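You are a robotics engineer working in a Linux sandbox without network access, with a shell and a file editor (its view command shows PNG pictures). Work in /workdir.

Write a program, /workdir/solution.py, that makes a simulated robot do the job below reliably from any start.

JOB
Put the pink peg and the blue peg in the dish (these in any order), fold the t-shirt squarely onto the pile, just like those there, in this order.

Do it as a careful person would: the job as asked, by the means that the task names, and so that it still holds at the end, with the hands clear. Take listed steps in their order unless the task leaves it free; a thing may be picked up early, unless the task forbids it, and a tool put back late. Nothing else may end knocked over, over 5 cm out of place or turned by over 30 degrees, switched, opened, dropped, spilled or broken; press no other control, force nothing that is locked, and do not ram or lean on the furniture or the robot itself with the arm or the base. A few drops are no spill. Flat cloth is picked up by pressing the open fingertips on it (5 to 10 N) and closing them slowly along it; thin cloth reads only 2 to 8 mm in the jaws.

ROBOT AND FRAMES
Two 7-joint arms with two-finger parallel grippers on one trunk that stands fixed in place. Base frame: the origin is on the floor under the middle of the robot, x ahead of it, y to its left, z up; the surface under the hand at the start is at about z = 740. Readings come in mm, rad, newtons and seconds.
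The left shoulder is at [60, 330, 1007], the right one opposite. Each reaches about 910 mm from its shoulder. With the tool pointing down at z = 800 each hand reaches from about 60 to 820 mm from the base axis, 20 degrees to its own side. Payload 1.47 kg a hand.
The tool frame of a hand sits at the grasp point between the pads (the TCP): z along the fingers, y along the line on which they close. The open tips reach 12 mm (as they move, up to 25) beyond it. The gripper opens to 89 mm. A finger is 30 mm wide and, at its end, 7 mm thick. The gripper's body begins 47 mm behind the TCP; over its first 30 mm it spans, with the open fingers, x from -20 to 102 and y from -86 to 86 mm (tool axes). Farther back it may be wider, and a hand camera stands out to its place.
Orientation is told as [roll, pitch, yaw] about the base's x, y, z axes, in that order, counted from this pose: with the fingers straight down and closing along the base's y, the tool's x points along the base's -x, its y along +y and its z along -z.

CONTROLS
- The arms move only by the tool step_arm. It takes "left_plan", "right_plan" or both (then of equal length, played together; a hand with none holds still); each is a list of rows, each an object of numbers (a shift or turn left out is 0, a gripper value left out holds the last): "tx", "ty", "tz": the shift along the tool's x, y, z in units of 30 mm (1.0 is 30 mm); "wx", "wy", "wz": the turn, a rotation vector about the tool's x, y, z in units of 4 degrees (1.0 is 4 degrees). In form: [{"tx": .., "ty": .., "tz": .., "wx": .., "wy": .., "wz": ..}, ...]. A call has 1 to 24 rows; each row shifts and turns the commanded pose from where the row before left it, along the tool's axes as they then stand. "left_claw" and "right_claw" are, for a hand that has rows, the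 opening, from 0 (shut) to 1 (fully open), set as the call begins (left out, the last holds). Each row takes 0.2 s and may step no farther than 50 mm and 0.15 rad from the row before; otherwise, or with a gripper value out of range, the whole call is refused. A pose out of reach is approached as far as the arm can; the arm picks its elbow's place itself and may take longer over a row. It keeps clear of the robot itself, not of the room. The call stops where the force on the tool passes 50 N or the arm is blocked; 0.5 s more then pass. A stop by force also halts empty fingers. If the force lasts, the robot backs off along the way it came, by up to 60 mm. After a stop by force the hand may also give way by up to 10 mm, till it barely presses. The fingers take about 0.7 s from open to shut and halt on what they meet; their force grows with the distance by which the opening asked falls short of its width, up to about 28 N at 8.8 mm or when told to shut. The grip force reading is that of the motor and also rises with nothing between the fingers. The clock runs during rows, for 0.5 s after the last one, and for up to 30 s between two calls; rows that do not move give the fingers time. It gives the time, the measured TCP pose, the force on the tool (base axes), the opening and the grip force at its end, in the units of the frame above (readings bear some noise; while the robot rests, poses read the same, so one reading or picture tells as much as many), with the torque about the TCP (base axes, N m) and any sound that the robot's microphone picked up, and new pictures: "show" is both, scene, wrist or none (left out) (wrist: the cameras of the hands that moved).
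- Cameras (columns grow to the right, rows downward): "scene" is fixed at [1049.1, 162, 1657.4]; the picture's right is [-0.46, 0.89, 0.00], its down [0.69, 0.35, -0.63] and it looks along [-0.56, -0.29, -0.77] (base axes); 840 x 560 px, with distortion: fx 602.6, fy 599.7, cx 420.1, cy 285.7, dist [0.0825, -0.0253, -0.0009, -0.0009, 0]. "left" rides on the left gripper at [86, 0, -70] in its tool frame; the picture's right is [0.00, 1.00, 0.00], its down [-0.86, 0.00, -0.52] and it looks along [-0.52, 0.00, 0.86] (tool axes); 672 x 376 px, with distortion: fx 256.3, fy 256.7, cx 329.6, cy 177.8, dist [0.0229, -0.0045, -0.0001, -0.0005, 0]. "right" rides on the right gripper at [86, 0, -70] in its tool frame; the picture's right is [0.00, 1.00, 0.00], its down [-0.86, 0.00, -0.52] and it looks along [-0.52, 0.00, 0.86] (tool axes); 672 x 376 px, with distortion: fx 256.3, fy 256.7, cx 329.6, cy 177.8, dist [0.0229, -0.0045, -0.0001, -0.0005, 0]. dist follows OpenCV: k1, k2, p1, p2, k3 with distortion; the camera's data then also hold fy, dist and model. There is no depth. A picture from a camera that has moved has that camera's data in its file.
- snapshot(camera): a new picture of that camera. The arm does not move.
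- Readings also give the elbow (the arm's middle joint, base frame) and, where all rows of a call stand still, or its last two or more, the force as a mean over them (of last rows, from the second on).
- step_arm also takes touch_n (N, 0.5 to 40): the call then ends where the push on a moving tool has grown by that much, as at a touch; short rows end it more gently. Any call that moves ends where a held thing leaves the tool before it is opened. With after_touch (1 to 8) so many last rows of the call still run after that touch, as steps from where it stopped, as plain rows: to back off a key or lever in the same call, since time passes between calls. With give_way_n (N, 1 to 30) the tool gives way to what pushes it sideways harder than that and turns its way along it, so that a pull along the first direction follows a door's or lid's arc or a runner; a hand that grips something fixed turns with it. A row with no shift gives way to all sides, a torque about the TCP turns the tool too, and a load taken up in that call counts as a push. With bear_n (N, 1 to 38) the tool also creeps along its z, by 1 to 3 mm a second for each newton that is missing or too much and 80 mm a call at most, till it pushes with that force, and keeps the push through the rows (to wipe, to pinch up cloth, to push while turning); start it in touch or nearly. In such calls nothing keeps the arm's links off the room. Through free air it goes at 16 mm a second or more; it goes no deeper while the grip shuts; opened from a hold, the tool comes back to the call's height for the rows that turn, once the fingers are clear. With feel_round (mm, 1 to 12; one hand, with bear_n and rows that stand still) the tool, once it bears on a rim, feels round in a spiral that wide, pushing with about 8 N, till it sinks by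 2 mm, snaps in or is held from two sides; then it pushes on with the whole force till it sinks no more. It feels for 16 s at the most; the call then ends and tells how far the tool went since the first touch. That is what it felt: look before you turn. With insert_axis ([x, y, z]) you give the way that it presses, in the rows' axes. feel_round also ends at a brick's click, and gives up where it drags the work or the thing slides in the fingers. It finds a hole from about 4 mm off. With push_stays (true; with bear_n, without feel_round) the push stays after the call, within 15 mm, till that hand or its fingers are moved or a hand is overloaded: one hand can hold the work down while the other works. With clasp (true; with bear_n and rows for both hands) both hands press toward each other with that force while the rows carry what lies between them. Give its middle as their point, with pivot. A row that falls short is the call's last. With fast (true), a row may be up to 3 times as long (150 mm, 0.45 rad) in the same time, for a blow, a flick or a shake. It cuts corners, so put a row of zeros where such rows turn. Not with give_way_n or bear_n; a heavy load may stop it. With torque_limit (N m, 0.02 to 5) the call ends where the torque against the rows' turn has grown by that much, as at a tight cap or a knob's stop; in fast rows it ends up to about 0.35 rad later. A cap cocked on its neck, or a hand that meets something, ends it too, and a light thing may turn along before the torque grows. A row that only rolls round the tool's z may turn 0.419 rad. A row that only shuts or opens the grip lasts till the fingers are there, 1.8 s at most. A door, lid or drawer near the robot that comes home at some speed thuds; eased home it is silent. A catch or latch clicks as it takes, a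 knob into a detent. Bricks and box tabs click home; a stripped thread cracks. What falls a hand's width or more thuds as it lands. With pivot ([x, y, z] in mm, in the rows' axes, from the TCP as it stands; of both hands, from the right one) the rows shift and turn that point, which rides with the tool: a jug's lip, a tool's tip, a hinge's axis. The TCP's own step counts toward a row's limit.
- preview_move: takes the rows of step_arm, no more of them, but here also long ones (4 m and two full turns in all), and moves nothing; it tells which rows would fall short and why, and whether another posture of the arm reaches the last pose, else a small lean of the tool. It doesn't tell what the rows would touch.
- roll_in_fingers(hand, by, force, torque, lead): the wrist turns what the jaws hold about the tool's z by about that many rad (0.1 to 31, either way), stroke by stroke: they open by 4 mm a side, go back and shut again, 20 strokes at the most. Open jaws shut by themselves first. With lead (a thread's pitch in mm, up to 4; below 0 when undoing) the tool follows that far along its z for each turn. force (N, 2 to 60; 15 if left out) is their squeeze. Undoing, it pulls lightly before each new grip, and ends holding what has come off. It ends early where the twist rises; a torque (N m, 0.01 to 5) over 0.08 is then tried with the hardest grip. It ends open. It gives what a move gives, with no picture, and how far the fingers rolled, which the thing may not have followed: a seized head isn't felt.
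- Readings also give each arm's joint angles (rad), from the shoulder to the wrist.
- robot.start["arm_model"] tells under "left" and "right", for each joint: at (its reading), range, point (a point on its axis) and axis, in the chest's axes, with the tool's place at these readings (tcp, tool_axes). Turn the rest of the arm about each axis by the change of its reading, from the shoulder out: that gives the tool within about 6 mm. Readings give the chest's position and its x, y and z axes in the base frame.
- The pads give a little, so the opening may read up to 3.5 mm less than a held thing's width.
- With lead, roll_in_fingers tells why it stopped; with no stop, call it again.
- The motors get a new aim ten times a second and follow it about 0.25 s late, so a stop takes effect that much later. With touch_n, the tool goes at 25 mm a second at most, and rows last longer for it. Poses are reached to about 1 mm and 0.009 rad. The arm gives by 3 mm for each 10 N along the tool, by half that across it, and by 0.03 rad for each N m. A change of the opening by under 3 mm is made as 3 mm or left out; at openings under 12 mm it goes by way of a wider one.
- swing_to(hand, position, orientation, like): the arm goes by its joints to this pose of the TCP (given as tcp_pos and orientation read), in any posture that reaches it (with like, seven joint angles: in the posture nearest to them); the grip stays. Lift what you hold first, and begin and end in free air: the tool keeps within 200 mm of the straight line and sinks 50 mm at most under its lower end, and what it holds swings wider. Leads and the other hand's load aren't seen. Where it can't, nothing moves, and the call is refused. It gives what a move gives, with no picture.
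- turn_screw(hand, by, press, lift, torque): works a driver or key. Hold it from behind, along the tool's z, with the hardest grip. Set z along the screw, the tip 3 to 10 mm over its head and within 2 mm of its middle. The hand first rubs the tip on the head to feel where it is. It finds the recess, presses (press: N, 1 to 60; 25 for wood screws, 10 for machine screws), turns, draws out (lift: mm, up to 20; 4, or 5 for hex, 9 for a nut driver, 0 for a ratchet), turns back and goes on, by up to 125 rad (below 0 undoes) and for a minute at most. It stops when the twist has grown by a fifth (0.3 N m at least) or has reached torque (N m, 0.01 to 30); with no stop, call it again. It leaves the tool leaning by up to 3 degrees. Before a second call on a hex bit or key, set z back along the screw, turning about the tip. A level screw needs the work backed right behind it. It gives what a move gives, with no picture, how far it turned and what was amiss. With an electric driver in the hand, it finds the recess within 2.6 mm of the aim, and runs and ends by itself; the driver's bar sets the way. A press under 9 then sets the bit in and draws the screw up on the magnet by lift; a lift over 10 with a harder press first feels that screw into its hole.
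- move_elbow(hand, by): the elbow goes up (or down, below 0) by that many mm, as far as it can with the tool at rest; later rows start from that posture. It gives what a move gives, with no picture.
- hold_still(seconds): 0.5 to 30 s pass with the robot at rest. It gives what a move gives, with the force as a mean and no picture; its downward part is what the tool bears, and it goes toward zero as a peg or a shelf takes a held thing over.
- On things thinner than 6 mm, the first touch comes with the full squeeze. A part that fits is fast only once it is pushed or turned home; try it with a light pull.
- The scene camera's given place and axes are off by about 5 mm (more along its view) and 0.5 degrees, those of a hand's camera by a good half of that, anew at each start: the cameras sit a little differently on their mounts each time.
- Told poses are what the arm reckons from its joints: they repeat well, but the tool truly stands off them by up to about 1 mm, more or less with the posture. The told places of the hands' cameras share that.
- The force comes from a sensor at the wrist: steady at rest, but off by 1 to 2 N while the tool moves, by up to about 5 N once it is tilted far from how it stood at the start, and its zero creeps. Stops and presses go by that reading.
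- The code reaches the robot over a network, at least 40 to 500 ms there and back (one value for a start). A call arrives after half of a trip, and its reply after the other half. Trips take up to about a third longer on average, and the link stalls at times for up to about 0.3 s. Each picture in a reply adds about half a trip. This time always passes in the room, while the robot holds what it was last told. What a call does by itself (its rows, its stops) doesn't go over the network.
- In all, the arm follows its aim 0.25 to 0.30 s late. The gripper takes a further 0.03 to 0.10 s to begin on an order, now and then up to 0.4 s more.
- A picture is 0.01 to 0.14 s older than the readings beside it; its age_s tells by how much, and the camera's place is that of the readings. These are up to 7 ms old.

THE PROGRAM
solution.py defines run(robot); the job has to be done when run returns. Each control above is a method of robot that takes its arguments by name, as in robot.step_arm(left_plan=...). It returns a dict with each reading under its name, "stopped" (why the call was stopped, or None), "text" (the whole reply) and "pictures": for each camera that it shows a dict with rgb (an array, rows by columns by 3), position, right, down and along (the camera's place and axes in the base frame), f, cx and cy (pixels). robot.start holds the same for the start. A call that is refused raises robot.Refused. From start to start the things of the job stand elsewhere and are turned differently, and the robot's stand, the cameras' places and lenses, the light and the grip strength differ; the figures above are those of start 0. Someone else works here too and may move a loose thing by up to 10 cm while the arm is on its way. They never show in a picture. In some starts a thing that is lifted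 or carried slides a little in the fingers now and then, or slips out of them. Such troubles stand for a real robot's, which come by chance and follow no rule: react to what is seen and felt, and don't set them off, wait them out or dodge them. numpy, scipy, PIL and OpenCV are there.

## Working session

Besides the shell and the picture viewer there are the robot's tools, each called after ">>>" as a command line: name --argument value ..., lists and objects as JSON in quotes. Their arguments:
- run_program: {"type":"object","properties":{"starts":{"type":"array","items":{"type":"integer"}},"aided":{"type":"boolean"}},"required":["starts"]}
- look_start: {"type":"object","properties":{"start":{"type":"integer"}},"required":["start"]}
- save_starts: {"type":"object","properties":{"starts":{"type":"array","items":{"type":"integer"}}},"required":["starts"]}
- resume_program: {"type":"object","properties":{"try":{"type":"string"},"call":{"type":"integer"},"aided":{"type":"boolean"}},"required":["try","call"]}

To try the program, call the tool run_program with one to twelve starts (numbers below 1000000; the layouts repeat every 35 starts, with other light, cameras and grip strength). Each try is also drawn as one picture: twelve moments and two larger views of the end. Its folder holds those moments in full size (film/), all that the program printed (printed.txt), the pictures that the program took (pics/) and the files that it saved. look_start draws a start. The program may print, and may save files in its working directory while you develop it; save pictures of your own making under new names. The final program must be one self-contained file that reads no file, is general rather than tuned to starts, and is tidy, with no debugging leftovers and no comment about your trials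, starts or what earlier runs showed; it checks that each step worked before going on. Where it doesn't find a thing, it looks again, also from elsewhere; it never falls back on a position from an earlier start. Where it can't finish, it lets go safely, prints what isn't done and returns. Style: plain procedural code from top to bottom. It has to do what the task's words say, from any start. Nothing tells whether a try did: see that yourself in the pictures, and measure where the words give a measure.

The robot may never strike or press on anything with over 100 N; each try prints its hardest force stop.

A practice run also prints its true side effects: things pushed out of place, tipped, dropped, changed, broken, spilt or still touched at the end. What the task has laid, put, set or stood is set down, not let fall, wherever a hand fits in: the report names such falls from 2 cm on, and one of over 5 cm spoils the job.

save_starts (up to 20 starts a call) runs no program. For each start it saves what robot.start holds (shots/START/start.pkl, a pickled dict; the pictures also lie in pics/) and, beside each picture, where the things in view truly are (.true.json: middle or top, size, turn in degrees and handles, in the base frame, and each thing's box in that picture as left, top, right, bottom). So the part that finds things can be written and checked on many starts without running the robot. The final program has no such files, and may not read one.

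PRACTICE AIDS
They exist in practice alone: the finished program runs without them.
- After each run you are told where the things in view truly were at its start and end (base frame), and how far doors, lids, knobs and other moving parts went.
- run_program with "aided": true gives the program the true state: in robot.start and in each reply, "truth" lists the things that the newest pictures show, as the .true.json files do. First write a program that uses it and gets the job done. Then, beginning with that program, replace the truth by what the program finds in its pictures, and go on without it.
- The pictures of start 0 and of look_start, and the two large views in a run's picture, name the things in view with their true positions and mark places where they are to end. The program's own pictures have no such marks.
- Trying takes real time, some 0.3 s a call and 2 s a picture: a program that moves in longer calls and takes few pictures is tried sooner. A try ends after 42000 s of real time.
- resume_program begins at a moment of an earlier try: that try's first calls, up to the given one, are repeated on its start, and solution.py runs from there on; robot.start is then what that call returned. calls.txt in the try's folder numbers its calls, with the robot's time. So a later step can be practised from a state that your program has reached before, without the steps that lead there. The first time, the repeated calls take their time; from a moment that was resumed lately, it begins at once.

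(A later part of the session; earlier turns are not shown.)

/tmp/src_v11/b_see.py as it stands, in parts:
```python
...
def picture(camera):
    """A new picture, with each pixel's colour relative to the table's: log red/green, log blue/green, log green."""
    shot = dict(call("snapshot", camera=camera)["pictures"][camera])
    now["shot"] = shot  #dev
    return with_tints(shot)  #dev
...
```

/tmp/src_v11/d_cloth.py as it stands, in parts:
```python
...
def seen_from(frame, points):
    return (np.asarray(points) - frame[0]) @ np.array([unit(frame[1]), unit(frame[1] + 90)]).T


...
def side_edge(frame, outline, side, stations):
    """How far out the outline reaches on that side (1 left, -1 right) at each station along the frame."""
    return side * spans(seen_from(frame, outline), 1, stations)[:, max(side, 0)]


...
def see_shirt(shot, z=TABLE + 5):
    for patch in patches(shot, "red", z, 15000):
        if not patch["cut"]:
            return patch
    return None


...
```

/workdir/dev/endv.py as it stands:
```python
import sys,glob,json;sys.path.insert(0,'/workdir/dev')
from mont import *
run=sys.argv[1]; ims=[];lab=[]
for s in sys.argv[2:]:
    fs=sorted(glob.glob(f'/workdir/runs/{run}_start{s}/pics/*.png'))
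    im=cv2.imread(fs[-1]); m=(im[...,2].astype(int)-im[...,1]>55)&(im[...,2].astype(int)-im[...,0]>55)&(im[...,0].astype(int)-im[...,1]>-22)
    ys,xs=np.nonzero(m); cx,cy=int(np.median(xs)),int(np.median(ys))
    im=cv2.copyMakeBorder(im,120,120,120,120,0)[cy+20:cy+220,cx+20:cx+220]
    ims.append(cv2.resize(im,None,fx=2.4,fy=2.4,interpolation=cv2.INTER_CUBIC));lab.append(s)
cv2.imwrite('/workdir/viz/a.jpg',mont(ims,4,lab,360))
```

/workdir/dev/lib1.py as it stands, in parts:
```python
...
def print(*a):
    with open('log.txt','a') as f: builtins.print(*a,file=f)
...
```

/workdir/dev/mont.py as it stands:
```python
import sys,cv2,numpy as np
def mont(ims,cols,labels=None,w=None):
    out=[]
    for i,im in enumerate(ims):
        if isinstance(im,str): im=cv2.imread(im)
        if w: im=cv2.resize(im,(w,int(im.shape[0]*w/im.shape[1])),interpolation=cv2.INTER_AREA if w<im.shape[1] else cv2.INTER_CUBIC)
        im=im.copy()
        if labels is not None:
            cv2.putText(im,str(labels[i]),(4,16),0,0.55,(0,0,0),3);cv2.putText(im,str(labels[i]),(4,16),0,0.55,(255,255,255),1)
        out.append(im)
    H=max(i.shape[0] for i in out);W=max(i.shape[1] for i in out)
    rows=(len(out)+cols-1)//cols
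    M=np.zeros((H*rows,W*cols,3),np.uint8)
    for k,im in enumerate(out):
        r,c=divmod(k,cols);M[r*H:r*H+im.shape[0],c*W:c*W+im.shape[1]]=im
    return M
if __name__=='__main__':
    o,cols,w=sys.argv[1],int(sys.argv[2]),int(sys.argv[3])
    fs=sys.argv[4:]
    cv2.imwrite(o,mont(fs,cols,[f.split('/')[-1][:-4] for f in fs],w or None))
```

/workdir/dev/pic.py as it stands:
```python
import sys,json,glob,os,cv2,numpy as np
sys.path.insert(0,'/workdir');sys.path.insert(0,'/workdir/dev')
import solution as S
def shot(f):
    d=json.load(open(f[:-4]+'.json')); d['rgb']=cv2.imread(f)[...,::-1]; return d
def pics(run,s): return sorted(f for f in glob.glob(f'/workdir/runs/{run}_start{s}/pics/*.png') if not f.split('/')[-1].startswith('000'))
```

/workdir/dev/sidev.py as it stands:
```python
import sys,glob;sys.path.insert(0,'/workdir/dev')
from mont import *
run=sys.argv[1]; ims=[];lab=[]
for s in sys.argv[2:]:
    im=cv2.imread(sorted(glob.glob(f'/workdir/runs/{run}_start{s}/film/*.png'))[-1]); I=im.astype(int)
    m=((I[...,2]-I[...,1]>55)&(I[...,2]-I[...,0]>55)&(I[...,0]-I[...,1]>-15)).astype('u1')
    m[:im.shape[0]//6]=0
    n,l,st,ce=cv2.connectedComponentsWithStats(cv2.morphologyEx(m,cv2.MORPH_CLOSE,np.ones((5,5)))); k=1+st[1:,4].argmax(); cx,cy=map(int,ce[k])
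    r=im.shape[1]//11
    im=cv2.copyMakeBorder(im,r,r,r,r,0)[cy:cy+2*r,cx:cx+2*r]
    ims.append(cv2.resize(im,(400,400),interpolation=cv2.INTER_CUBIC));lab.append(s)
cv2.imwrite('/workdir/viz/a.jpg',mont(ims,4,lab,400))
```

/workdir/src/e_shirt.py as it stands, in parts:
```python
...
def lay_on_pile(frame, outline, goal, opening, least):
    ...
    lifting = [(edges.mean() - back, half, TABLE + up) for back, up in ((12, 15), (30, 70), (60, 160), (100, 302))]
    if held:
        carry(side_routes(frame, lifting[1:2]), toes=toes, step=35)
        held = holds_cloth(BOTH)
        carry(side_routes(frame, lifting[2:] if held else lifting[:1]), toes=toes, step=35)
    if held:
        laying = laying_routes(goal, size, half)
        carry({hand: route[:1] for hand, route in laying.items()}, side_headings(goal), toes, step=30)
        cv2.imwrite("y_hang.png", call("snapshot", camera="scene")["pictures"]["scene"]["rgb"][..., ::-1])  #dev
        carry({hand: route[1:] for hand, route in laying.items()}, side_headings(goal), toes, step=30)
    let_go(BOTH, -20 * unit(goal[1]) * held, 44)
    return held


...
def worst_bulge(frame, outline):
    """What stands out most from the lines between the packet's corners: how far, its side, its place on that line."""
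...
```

View /workdir/runs/027_start1239/film.png

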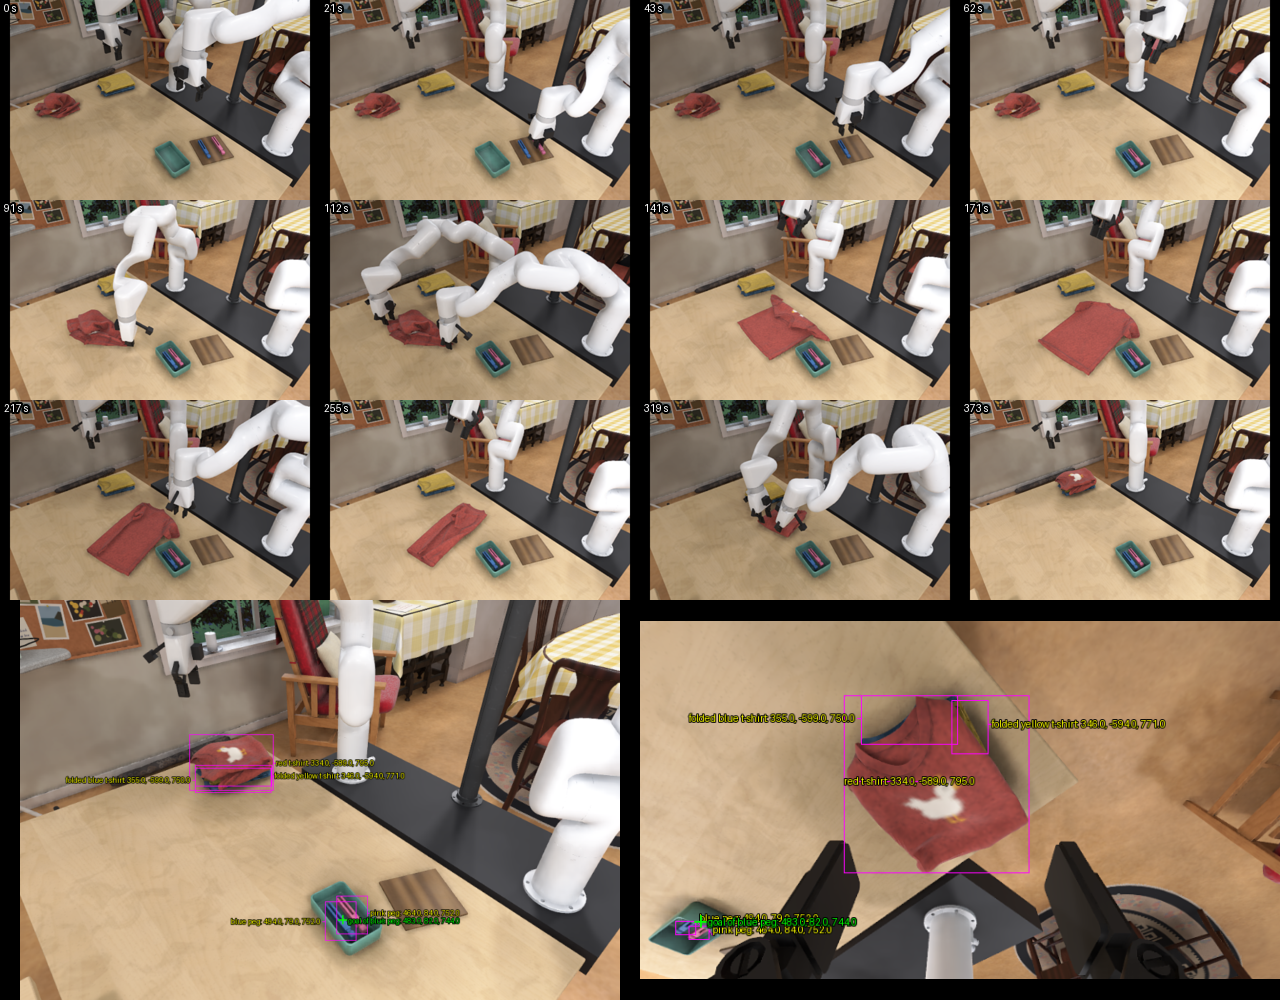

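```bash
cd /workdir && S="1239 1244 1226 1228 1234 1235 1242 1247 1231 1250 1254 1259"; rm -f viz/a.jpg; python dev/endv.py 027 $S && cp viz/a.jpg viz/end27.jpg; rm viz/a.jpg; python dev/sidev.py 027 $S && cp viz/a.jpg viz/side27.jpg; cat dev/stick.py
```

```text
import sys,re;sys.path.insert(0,'/workdir/dev')
from pic import *
import glob
tiles=[]
for run in sys.argv[1:]:
  for d in sorted(glob.glob(f'/workdir/runs/{run}_start*')):
    s=int(d.split('start')[-1]); L=open(d+'/log.txt').read().split('\n'); P=pics(run,s)
    ii=[i for i,l in enumerate(L) if l.startswith('LOOK pile')]
    pk=[l for l in L if l.startswith('PACKET')]
    if not ii or not pk: continue
    g=[float(x) for x in re.findall(r'-?\d+\.?\d*',pk[0].split('PILE')[1])]; fr=(np.array(g[:2]),g[2])
    sh=S.with_tints(shot(P[sum('PIC' in l for l in L[:ii[0]])-1])); o=S.see_shirt(sh,S.PILE_TOP+10)['outline']
    pts=S.seen_from(fr,o); mid=(pts[:,0].min()+pts[:,0].max())/2; st=mid+np.arange(-90,76,5); out=[]; worst=0
    for side in (1,-1):
        e=S.side_edge(fr,o,side,st); ch=np.linspace(e[:3].min(),e[-4:].min(),len(e)); b=e-ch; worst=max(worst,b.max())
        out.append('%3d..%3d +%2d @%3d'%(ch[0],ch[-1],b.max(),st[b.argmax()])+('*' if b.max()>10 else ' '))
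    print(run,s,' L',out[0],' R',out[1])
    if worst>8:
        c=sh; al,ac=np.meshgrid(np.arange(140,-130,-1.0),np.arange(130,-130,-1.0),indexing='ij')
        Pp=np.dstack([fr[0][0]+al*np.cos(np.radians(fr[1]))-ac*np.sin(np.radians(fr[1])),fr[0][1]+al*np.sin(np.radians(fr[1]))+ac*np.cos(np.radians(fr[1])),al*0+792])-c['position']
        u,v,dd=(Pp@np.array(c[x]) for x in ('right','down','along')); u/=dd; v/=dd; r2=u*u+v*v; k1,k2=c['dist'][:2]; rad=1+r2*(k1+r2*k2)
        im=cv2.remap(np.ascontiguousarray(c['rgb']),(c['cx']+c['f']*u*rad).astype('f4'),(c['cy']+c['fy']*v*rad).astype('f4'),cv2.INTER_CUBIC)
        cv2.putText(im,f'{s} +{worst:.0f}',(2,12),0,0.45,(0,0,0),1); tiles.append(im[...,::-1])
while len(tiles)%6: tiles.append(tiles[0]*0)
cv2.imwrite('/workdir/viz/a.jpg',np.vstack([np.hstack(tiles[i:i+6]) for i in range(0,len(tiles),6)]))
```

View /workdir/viz/end27.jpg

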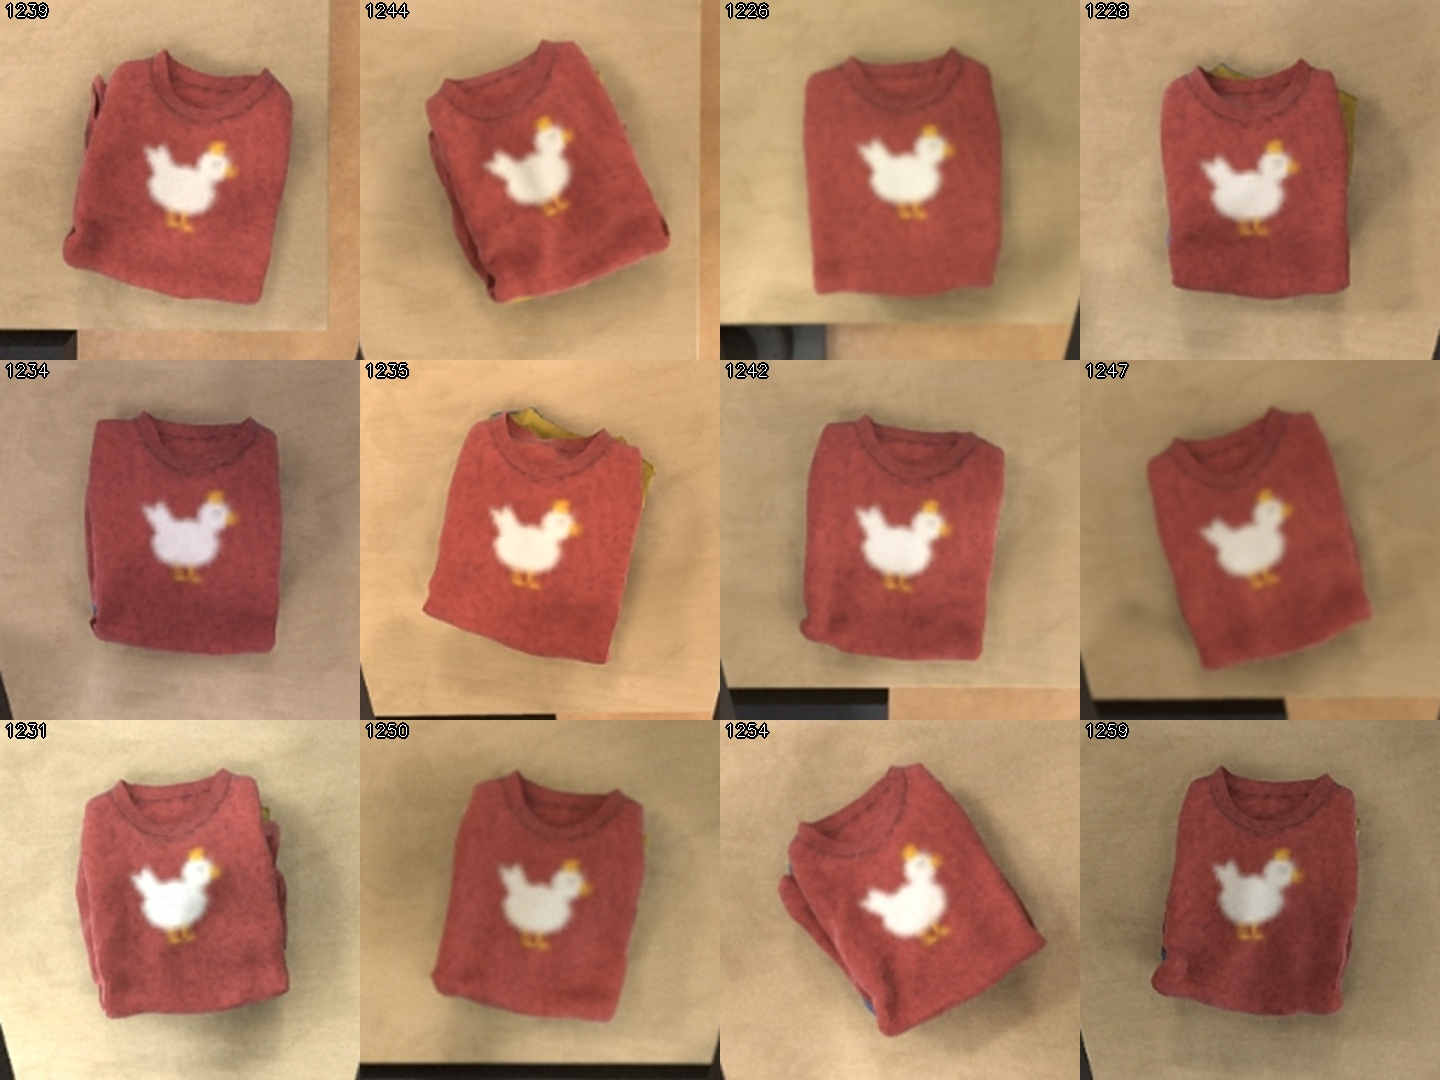

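View /workdir/viz/side27.jpg

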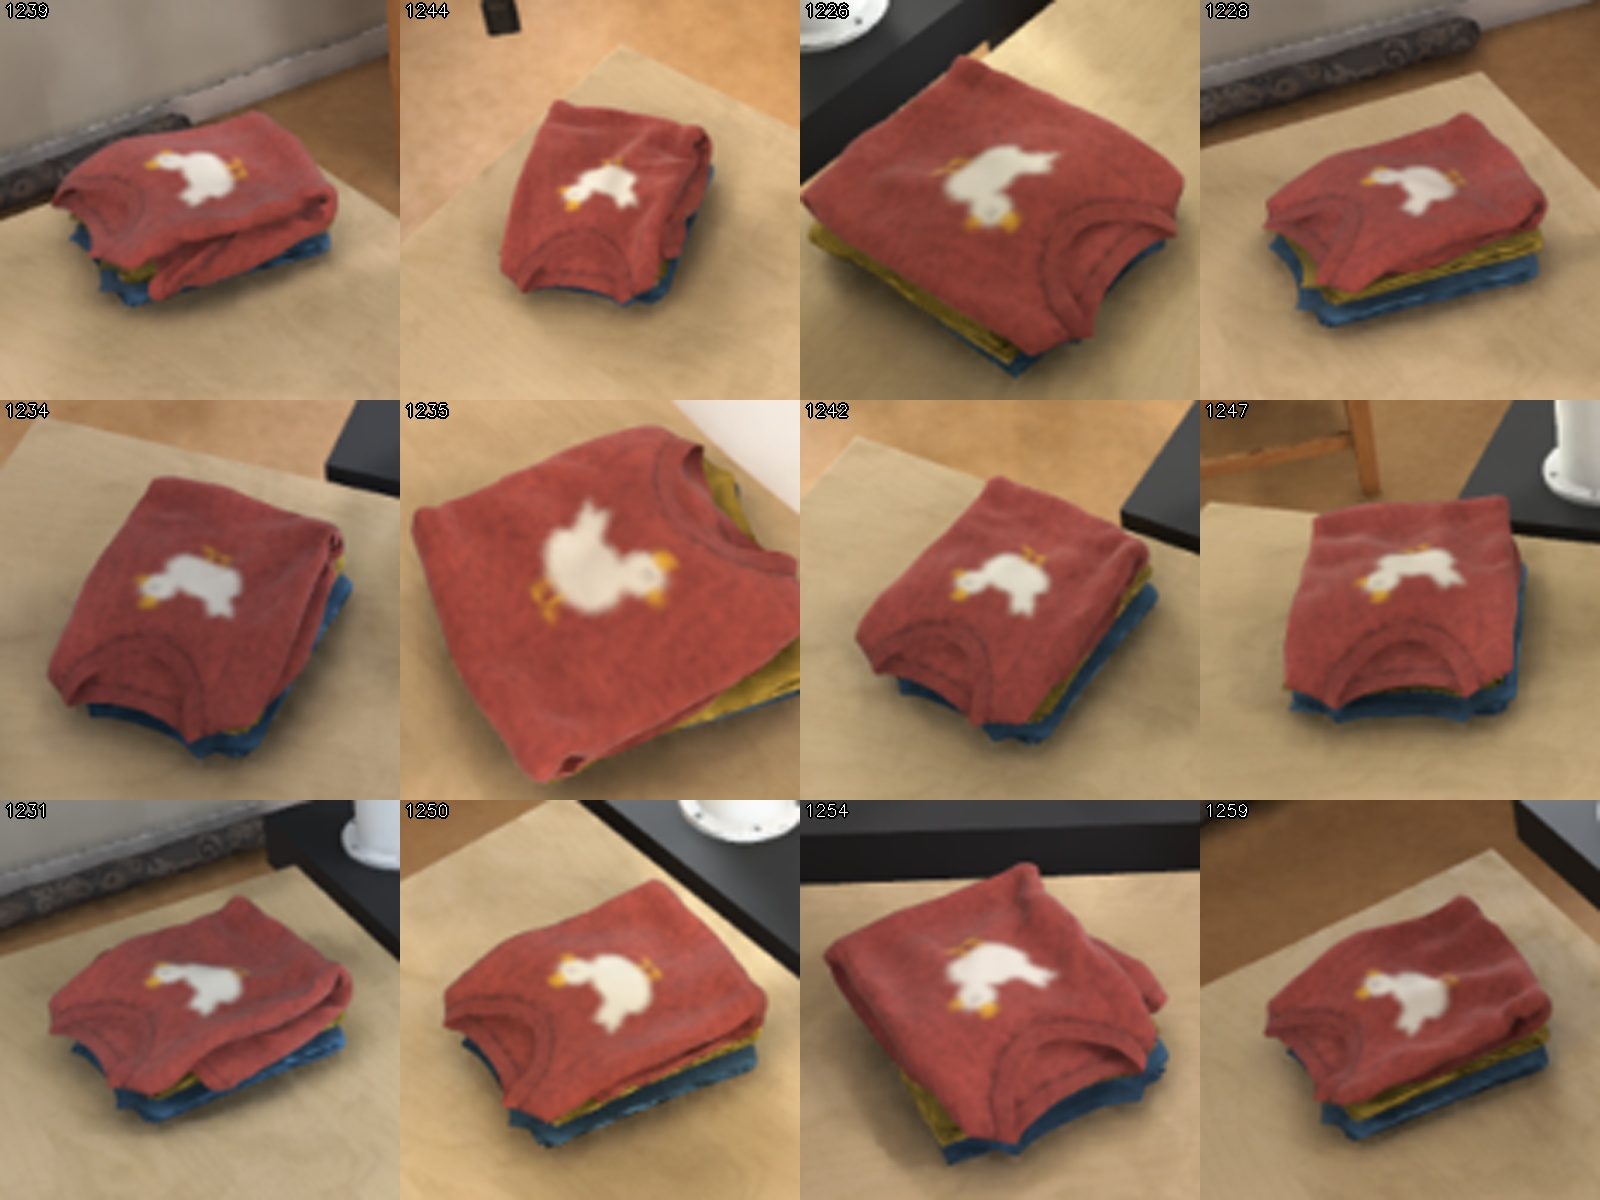

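```bash
cd /workdir && cat > dev/meas.py <<'PY'
# meas.py run start:x:y:yaw ... : the last top view of the packet, in the true pile's frame
import sys,re;sys.path.insert(0,'/workdir/dev')
from pic import *
def tints(sh):
    S.call=lambda *a,**k:{"pictures":{"c":sh}}
    return S.picture("c")
run=sys.argv[1]; tiles=[]
for a in sys.argv[2:]:
    s,x,y,yaw=map(int,a.split(':')); fr=(np.array([x,y],float),yaw+90)
    c=tints(shot(pics(run,s)[-1])); o=S.see_shirt(c,S.PILE_TOP+10)['outline']; pts=S.seen_from(fr,o)
    lo,hi=pts.min(0),pts.max(0); b=S.worst_bulge(fr,o)
    st=np.arange(-95,86,20)
    print(s,'near %d far %d right %d left %d  size %dx%d  worst edge %d bulge %d'%(lo[0],hi[0],lo[1],hi[1],*(hi-lo),np.abs(np.array([-lo,hi])-[114.5,94.5]).max(),b[0]),'L',S.side_edge(fr,o,1,st).astype(int),'R',S.side_edge(fr,o,-1,st).astype(int))
    k=1.3; al,ac=np.meshgrid(np.arange(145,-145,-1/k),np.arange(135,-135,-1/k),indexing='ij')
    Pp=np.dstack([fr[0][0]+al*np.cos(np.radians(fr[1]))-ac*np.sin(np.radians(fr[1])),fr[0][1]+al*np.sin(np.radians(fr[1]))+ac*np.cos(np.radians(fr[1])),al*0+792])-c['position']
    u,v,dd=(Pp@np.array(c[x]) for x in ('right','down','along')); u/=dd; v/=dd; r2=u*u+v*v; k1,k2=c['dist'][:2]; rad=1+r2*(k1+r2*k2)
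    im=cv2.remap(np.ascontiguousarray(c['rgb']),(c['cx']+c['f']*u*rad).astype('f4'),(c['cy']+c['fy']*v*rad).astype('f4'),cv2.INTER_CUBIC)
    for g,col in((0,(0,255,255)),(25,(0,0,255))):
        cv2.rectangle(im,(int((135-94.5-g)*k),int((145-114.5-g)*k)),(int((135+94.5+g)*k),int((145+114.5+g)*k)),col,1)
    cv2.putText(im,str(s),(2,12),0,0.45,(0,0,0),1); tiles.append(im[...,::-1])
while len(tiles)%4: tiles.append(tiles[0]*0)
cv2.imwrite('/workdir/viz/a.jpg',np.vstack([np.hstack(tiles[i:i+4]) for i in range(0,len(tiles),4)]))
PY
rm -f viz/a.jpg; python dev/meas.py 027 1239:346:-594:-103 1244:407:-579:-71 1226:385:-437:-87 1228:384:-492:-95 1234:386:-486:-95 1235:387:-454:-108 1242:336:-476:-94 1247:350:-433:-77 1231:396:-110:-86 1250:354:-176:-102 1254:431:8:-60 1259:449:-197:-99
```

```text
1239 near -119 far 114 right -97 left 108  size 234x206  worst edge 14 bulge 3 L [101  97 100 102 101 103 104 105 108  89] R [96 96 97 94 94 94 94 92 89 85]
1244 near -107 far 127 right -99 left 98  size 235x198  worst edge 13 bulge 11 L [85 87 94 97 97 94 93 96 95 88] R [95 99 96 94 92 91 91 87 84 80]
1226 near -111 far 126 right -87 left 105  size 238x192  worst edge 12 bulge 7 L [100 101 102 103 102 103 103 104 103 100] R [74 79 82 83 84 85 86 87 84 81]
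1228 near -123 far 110 right -87 left 109  size 233x196  worst edge 14 bulge 6 L [ 88  90  91  95  99 104 106 108 108  93] R [86 85 83 79 77 77 76 72 66 60]
1234 near -114 far 117 right -95 left 101  size 231x197  worst edge 6 bulge 8 L [ 86  83  89  93  97  99 100 100 100  98] R [94 94 95 93 93 92 90 86 84 81]
1235 near -133 far 95 right -97 left 101  size 228x198  worst edge 18 bulge 6 L [ 91  90  94  96  99 100 101 100  95  -8] R [93 93 92 89 87 85 84 80 74 67]
1242 near -112 far 121 right -99 left 91  size 233x190  worst edge 7 bulge 5 L [85 85 88 87 87 88 90 91 88 86] R [88 89 90 90 93 94 94 97 99 98]
1247 near -114 far 121 right -93 left 91  size 236x185  worst edge 7 bulge 5 L [80 83 87 88 88 89 91 91 88 88] R [92 91 91 93 92 91 90 90 89 86]
1231 near -112 far 122 right -106 left 97  size 235x204  worst edge 11 bulge 12 L [82 87 90 92 95 97 96 91 89 84] R [101 101 100 103 105 106  98 101 100  88]
1250 near -111 far 119 right -85 left 104  size 231x189  worst edge 9 bulge 5 L [ 98  96  97  97  97  99 101 103 101  97] R [83 83 85 83 82 82 82 82 78 74]
1254 near -112 far 122 right -95 left 108  size 234x203  worst edge 13 bulge 8 L [ 86  83  86  90  92  97 101 106 106  93] R [95 93 94 92 90 90 89 89 87 82]
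1259 near -119 far 120 right -100 left 86  size 240x186  worst edge 7 bulge 7 L [86 78 83 84 84 82 82 84 84 81] R [ 99  95  98 100  96  97  94  93  88  85]
```

View /workdir/viz/a.jpg

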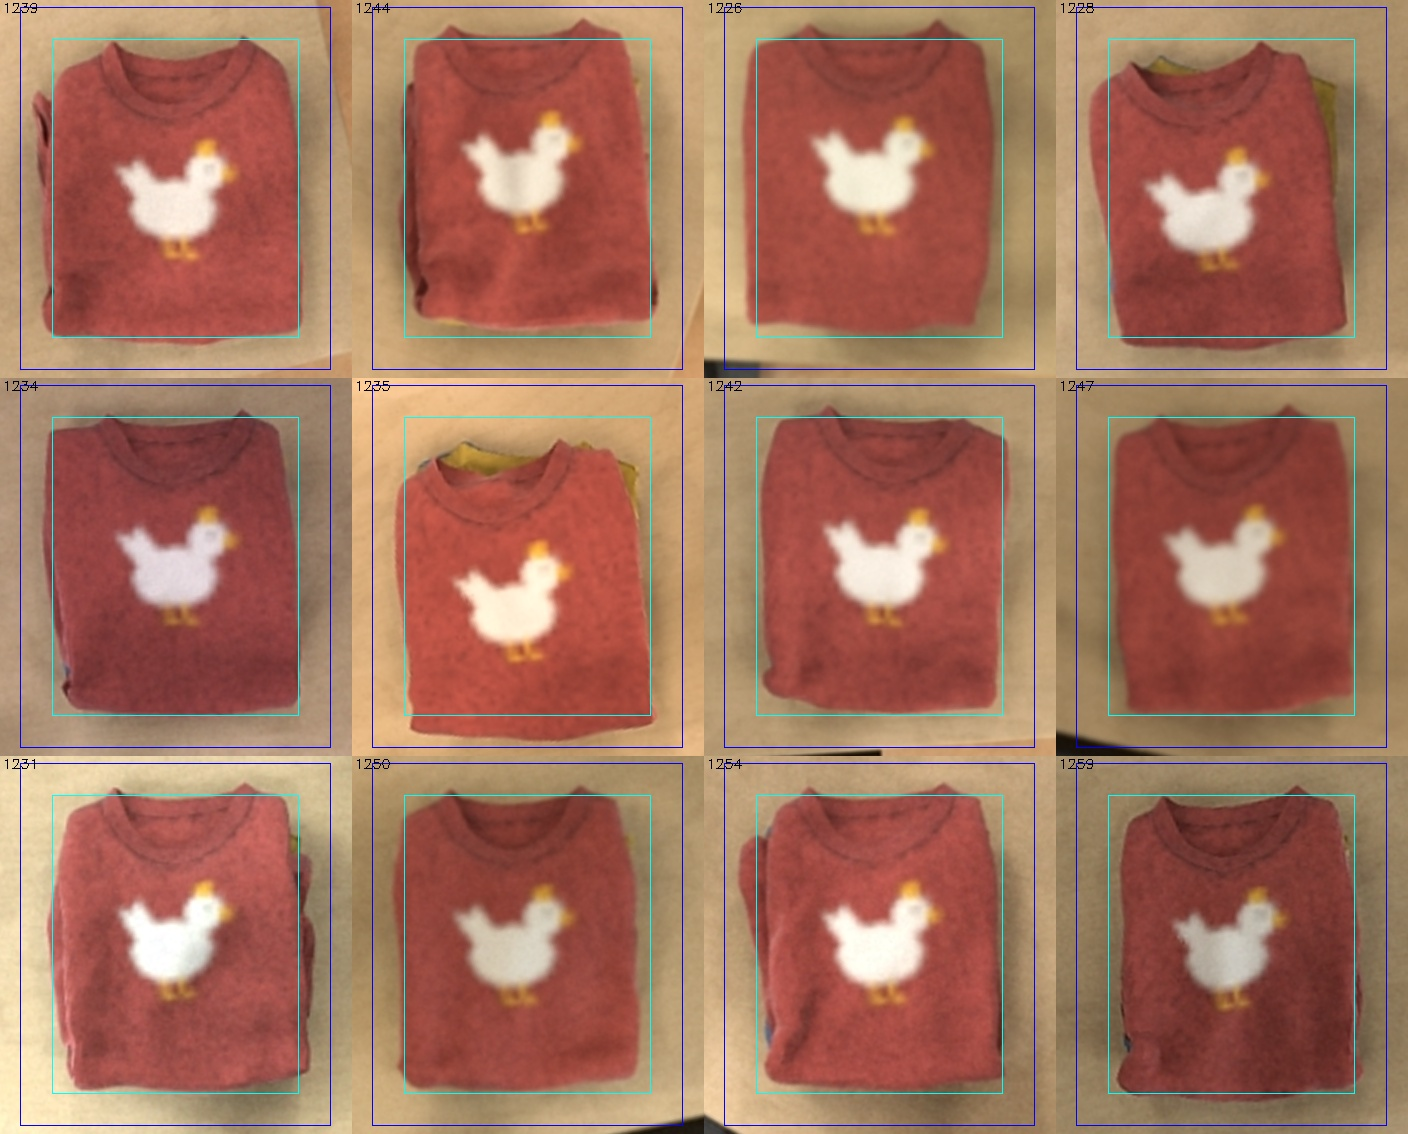

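```bash
cd /workdir && cat > dev/stages.py <<'PY'
# stages.py run n starts : the last n hand pictures that show the whole shirt, as top views
import sys;sys.path.insert(0,'/workdir/dev')
from pic import *
def tints(sh):
    S.call=lambda *a,**k:{"pictures":{"c":sh}}
    return S.picture("c")
run,n=sys.argv[1],int(sys.argv[2]); rows=[]
for s in sys.argv[3:]:
    tiles=[]; P=pics(run,s)
    for f in P[::-1]:
        c=tints(shot(f)); p=S.see_shirt(c,755)
        if p is None or c['position'][2]<1100: continue
        if np.hypot(*(p['middle']-np.array(c['position'][:2])))>220: continue
        m=p['middle']; k=.66
        al,ac=np.meshgrid(np.arange(240,-240,-1/k),np.arange(150,-150,-1/k),indexing='ij')
        Pp=np.dstack([m[0]+al,m[1]+ac,al*0+755])-c['position']
        u,v,dd=(Pp@np.array(c[x]) for x in ('right','down','along')); u/=dd; v/=dd; r2=u*u+v*v; k1,k2=c['dist'][:2]; rad=1+r2*(k1+r2*k2)
        im=cv2.remap(np.ascontiguousarray(c['rgb']),(c['cx']+c['f']*u*rad).astype('f4'),(c['cy']+c['fy']*v*rad).astype('f4'),cv2.INTER_CUBIC)
        cv2.putText(im,f"{s} {f.split('/')[-1][:3]}",(2,12),0,0.45,(0,0,0),1); tiles.append(im[...,::-1])
        if len(tiles)==n: break
    rows.append(np.hstack(tiles[::-1]))
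cv2.imwrite('/workdir/viz/a.jpg',np.vstack(rows))
PY
rm -f viz/a.jpg; python dev/stages.py 027 8 1254 1239 1231 1244
```

```text
(no output)
```

View /workdir/viz/a.jpg

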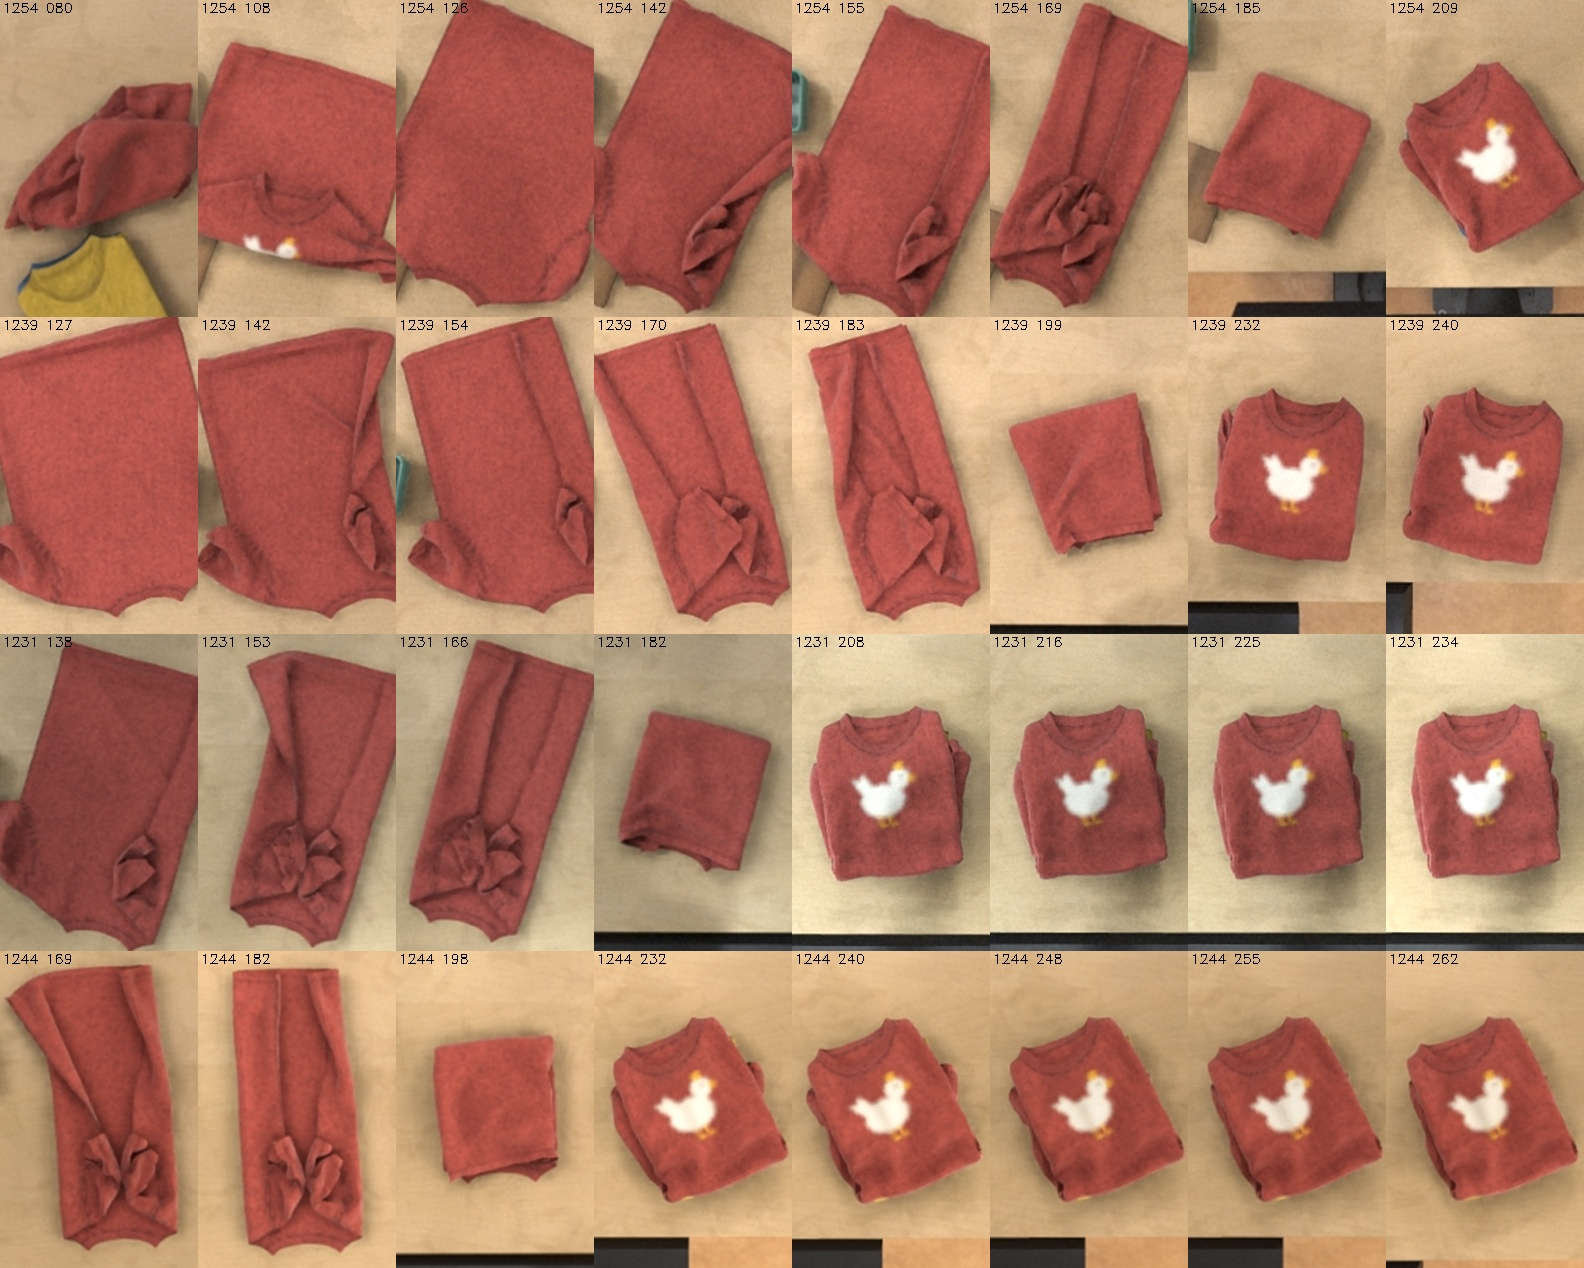

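```bash
cd /workdir && ls runs | awk -F_ '{print $1}' | uniq -c | tail -14; cat > dev/hemstat.py <<'PY'
import sys,re;sys.path.insert(0,'/workdir/dev')
from pic import *
def tints(sh):
    S.call=lambda *a,**k:{"pictures":{"c":sh}}
    return S.picture("c")
num=lambda l:[float(x) for x in re.findall(r'-?\d+\.?\d*',l)]
for run in sys.argv[1:]:
  for d in sorted(glob.glob(f'/workdir/runs/{run}_start*')):
    s=int(d.split('start')[-1]); L=open(d+'/log.txt').read().split('\n'); P=pics(run,s)
    ii=[i for i,l in enumerate(L) if l.startswith('LOOK pile')]
    pk=[l for l in L if l.startswith('PACKET')]; st=[l for l in L if l.startswith('STRIP')]
    if not ii or not pk: continue
    g=num(pk[0].split('PILE')[1]); fr=(np.array(g[:2]),g[2]); slant=g[-1]
    c=np.array(num(L[ii[0]])[1:13]).reshape(4,3); cc=S.seen_from(fr,c[:,:2])
    t=num(st[-1]); 
    sh=tints(shot(P[sum('PIC' in l for l in L[:ii[0]])-1])); o=S.see_shirt(sh,S.PILE_TOP+10)['outline']
    pts=S.seen_from(fr,o); stn=pts[:,0].min()+np.array([30,100,150,170,185,200,210])
    print(run,s,'strip L%3d R%3d'%(t[5],-t[6]),'slant %2d'%slant,'hem corners',cc[:2].astype(int).tolist(),c[:2,2].astype(int),'L',S.side_edge(fr,o,1,stn).astype(int),'R',S.side_edge(fr,o,-1,stn).astype(int))
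PY
python dev/hemstat.py 018 019 020
```

```text
     12 014
     12 015
     12 016
     12 017
     12 018
     12 019
     12 020
      1 021
      1 022
      1 023
      1 024
      1 025
      1 026
     12 027
018 738 strip L 87 R 58 slant 75 hem corners [[64, 25], [54, -29]] [788 790] L [85 82 85 84 82 81 79] R [93 97 97 96 94 95 92]
018 762 strip L 79 R 79 slant 20 hem corners [[68, 47], [55, -61]] [790 786] L [91 90 91 91 87 84 81] R [81 94 97 95 94 92 89]
018 910 strip L 90 R 72 slant 25 hem corners [[86, 84], [75, -30]] [786 791] L [100 102 112 109 104 102 100] R [86 89 88 89 88 86 86]
018 918 strip L 87 R 61 slant  0 hem corners [[72, 16], [68, -41]] [789 800] L [87 87 86 84 81 80 78] R [92 92 89 88 86 83 82]
018 919 strip L 78 R 71 slant 67 hem corners [[58, 39], [53, -90]] [787 791] L [89 92 92 90 87 86 81] R [ 97 108 110 108 105 103 101]
018 924 strip L 81 R 75 slant 62 hem corners [[78, 44], [65, -51]] [787 786] L [ 87  94  99 100 101 100  98] R [89 94 97 98 96 95 94]
018 928 strip L 80 R 74 slant 32 hem corners [[54, -1], [50, -25]] [790 794] L [87 87 87 85 83 84 81] R [89 91 92 90 89 86 84]
018 933 strip L 89 R 75 slant 22 hem corners [[76, 29], [76, -49]] [791 790] L [90 90 92 92 91 86 69] R [82 84 90 90 89 75 72]
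018 935 strip L 99 R 76 slant  5 hem corners [[81, 87], [46, -111]] [785 745] L [ 89  99 105 107 105 102  98] R [ 91 107 110  98  85  82  81]
018 939 strip L 70 R 76 slant  0 hem corners [[85, 72], [68, -41]] [783 791] L [96 95 94 95 94 92 87] R [ 89  96 102 100  99  97  92]
018 940 strip L 83 R 64 slant 50 hem corners [[51, 4], [57, -32]] [793 792] L [92 86 81 76 73 67 65] R [94 96 96 96 96 96 94]
018 944 strip L 73 R 70 slant 17 hem corners [[62, 69], [49, -47]] [791 790] L [ 95  97 100 101  99  99  96] R [93 93 96 95 90 88 87]
019 1015 strip L 83 R 78 slant 25 hem corners [[61, 48], [44, -36]] [788 787] L [ 96 100 102 103 103  98  95] R [88 90 90 89 88 88 87]
019 1023 strip L 83 R 84 slant  0 hem corners [[78, 62], [74, -72]] [790 786] L [86 91 95 94 92 91 87] R [ 95  99 104 101  98  96  95]
019 1032 strip L 90 R 74 slant 52 hem corners [[63, 57], [60, -34]] [790 794] L [82 95 95 93 94 95 91] R [90 91 89 88 87 85 84]
019 1048 strip L 94 R 77 slant 27 hem corners [[81, 26], [69, -95]] [792 782] L [ 93 100 103 103 102  98  85] R [ 87 119 110 112 112 111 110]
019 1053 strip L 87 R 81 slant 75 hem corners [[86, 47], [56, -28]] [786 790] L [81 81 82 79 78 74 71] R [89 93 94 95 94 91 90]
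019 1059 strip L 81 R 80 slant 70 hem corners [[57, 27], [82, -62]] [797 791] L [87 87 86 86 81 78 73] R [88 91 93 92 91 89 89]
019 1060 strip L 85 R 84 slant 70 hem corners [[63, 37], [77, -31]] [793 794] L [84 94 96 94 91 89 74] R [94 94 89 86 86 83 81]
019 1064 strip L 95 R 80 slant 62 hem corners [[66, 42], [66, -40]] [789 787] L [83 90 89 88 85 81 80] R [ 94  99 102 100 100  97  97]
019 1075 strip L108 R 79 slant  5 hem corners [[67, 91], [75, -46]] [795 789] L [80 88 99 98 89 89 78] R [93 97 96 94 87 80 78]
019 1077 strip L 89 R 81 slant 20 hem corners [[67, 61], [64, -43]] [787 789] L [ 87  97 101 100  99  96  94] R [89 88 89 87 85 82 81]
019 1080 strip L 74 R 95 slant 50 hem corners [[94, 66], [72, -27]] [791 803] L [78 90 94 95 96 95 86] R [97 97 94 94 91 88 87]
019 1081 strip L100 R 77 slant  0 hem corners [[60, 39], [59, -26]] [791 789] L [92 87 91 91 90 86 84] R [93 92 92 89 87 84 82]
020 1089 strip L 87 R 78 slant 35 hem corners [[60, 20], [44, -83]] [787 795] L [91 88 86 84 81 78 77] R [95 90 92 87 84 81 79]
020 1092 strip L 85 R 89 slant 32 hem corners [[65, 46], [52, -40]] [786 789] L [90 89 94 83 76 71 70] R [83 90 91 89 88 88 86]
020 1098 strip L 78 R 78 slant 42 hem corners [[43, 8], [58, -45]] [790 784] L [93 92 92 91 91 89 85] R [91 89 90 85 81 79 75]
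020 1105 strip L 81 R 88 slant 57 hem corners [[45, 17], [43, -87]] [788 793] L [87 88 88 89 89 89 87] R [ 91 101 110  88  83  81  81]
020 1122 strip L 86 R 89 slant 45 hem corners [[78, 39], [54, -32]] [791 801] L [90 91 91 90 87 85 82] R [94 95 92 91 87 84 82]
020 1125 strip L107 R 78 slant 27 hem corners [[64, 61], [61, -27]] [790 796] L [ 88  97 101 100  98  95  88] R [83 80 80 79 78 74 73]
020 1132 strip L 82 R 85 slant 35 hem corners [[48, 29], [52, -23]] [787 788] L [ 97 103 110 108 107 103 101] R [76 81 83 83 81 79 78]
020 1136 strip L 86 R 84 slant 15 hem corners [[83, 56], [95, -67]] [790 786] L [ 84  95  99 100  98  84  81] R [88 91 95 97 96 90 89]
020 1139 strip L 87 R 82 slant 57 hem corners [[55, -2], [59, -77]] [788 787] L [53 53 49 49 47 42 38] R [120 124 128 126 126 122 121]
020 1144 strip L 93 R 89 slant 25 hem corners [[80, 58], [68, -76]] [792 788] L [ 86  95 100 102 100  97  93] R [84 92 95 95 95 94 91]
020 1146 strip L 90 R 71 slant  0 hem corners [[64, 30], [68, -34]] [792 787] L [87 91 95 95 96 94 91] R [86 87 88 89 89 85 84]
020 1152 strip L 94 R 70 slant 50 hem corners [[91, 50], [61, -70]] [787 795] L [83 87 90 88 88 85 81] R [88 93 94 93 89 86 82]
```

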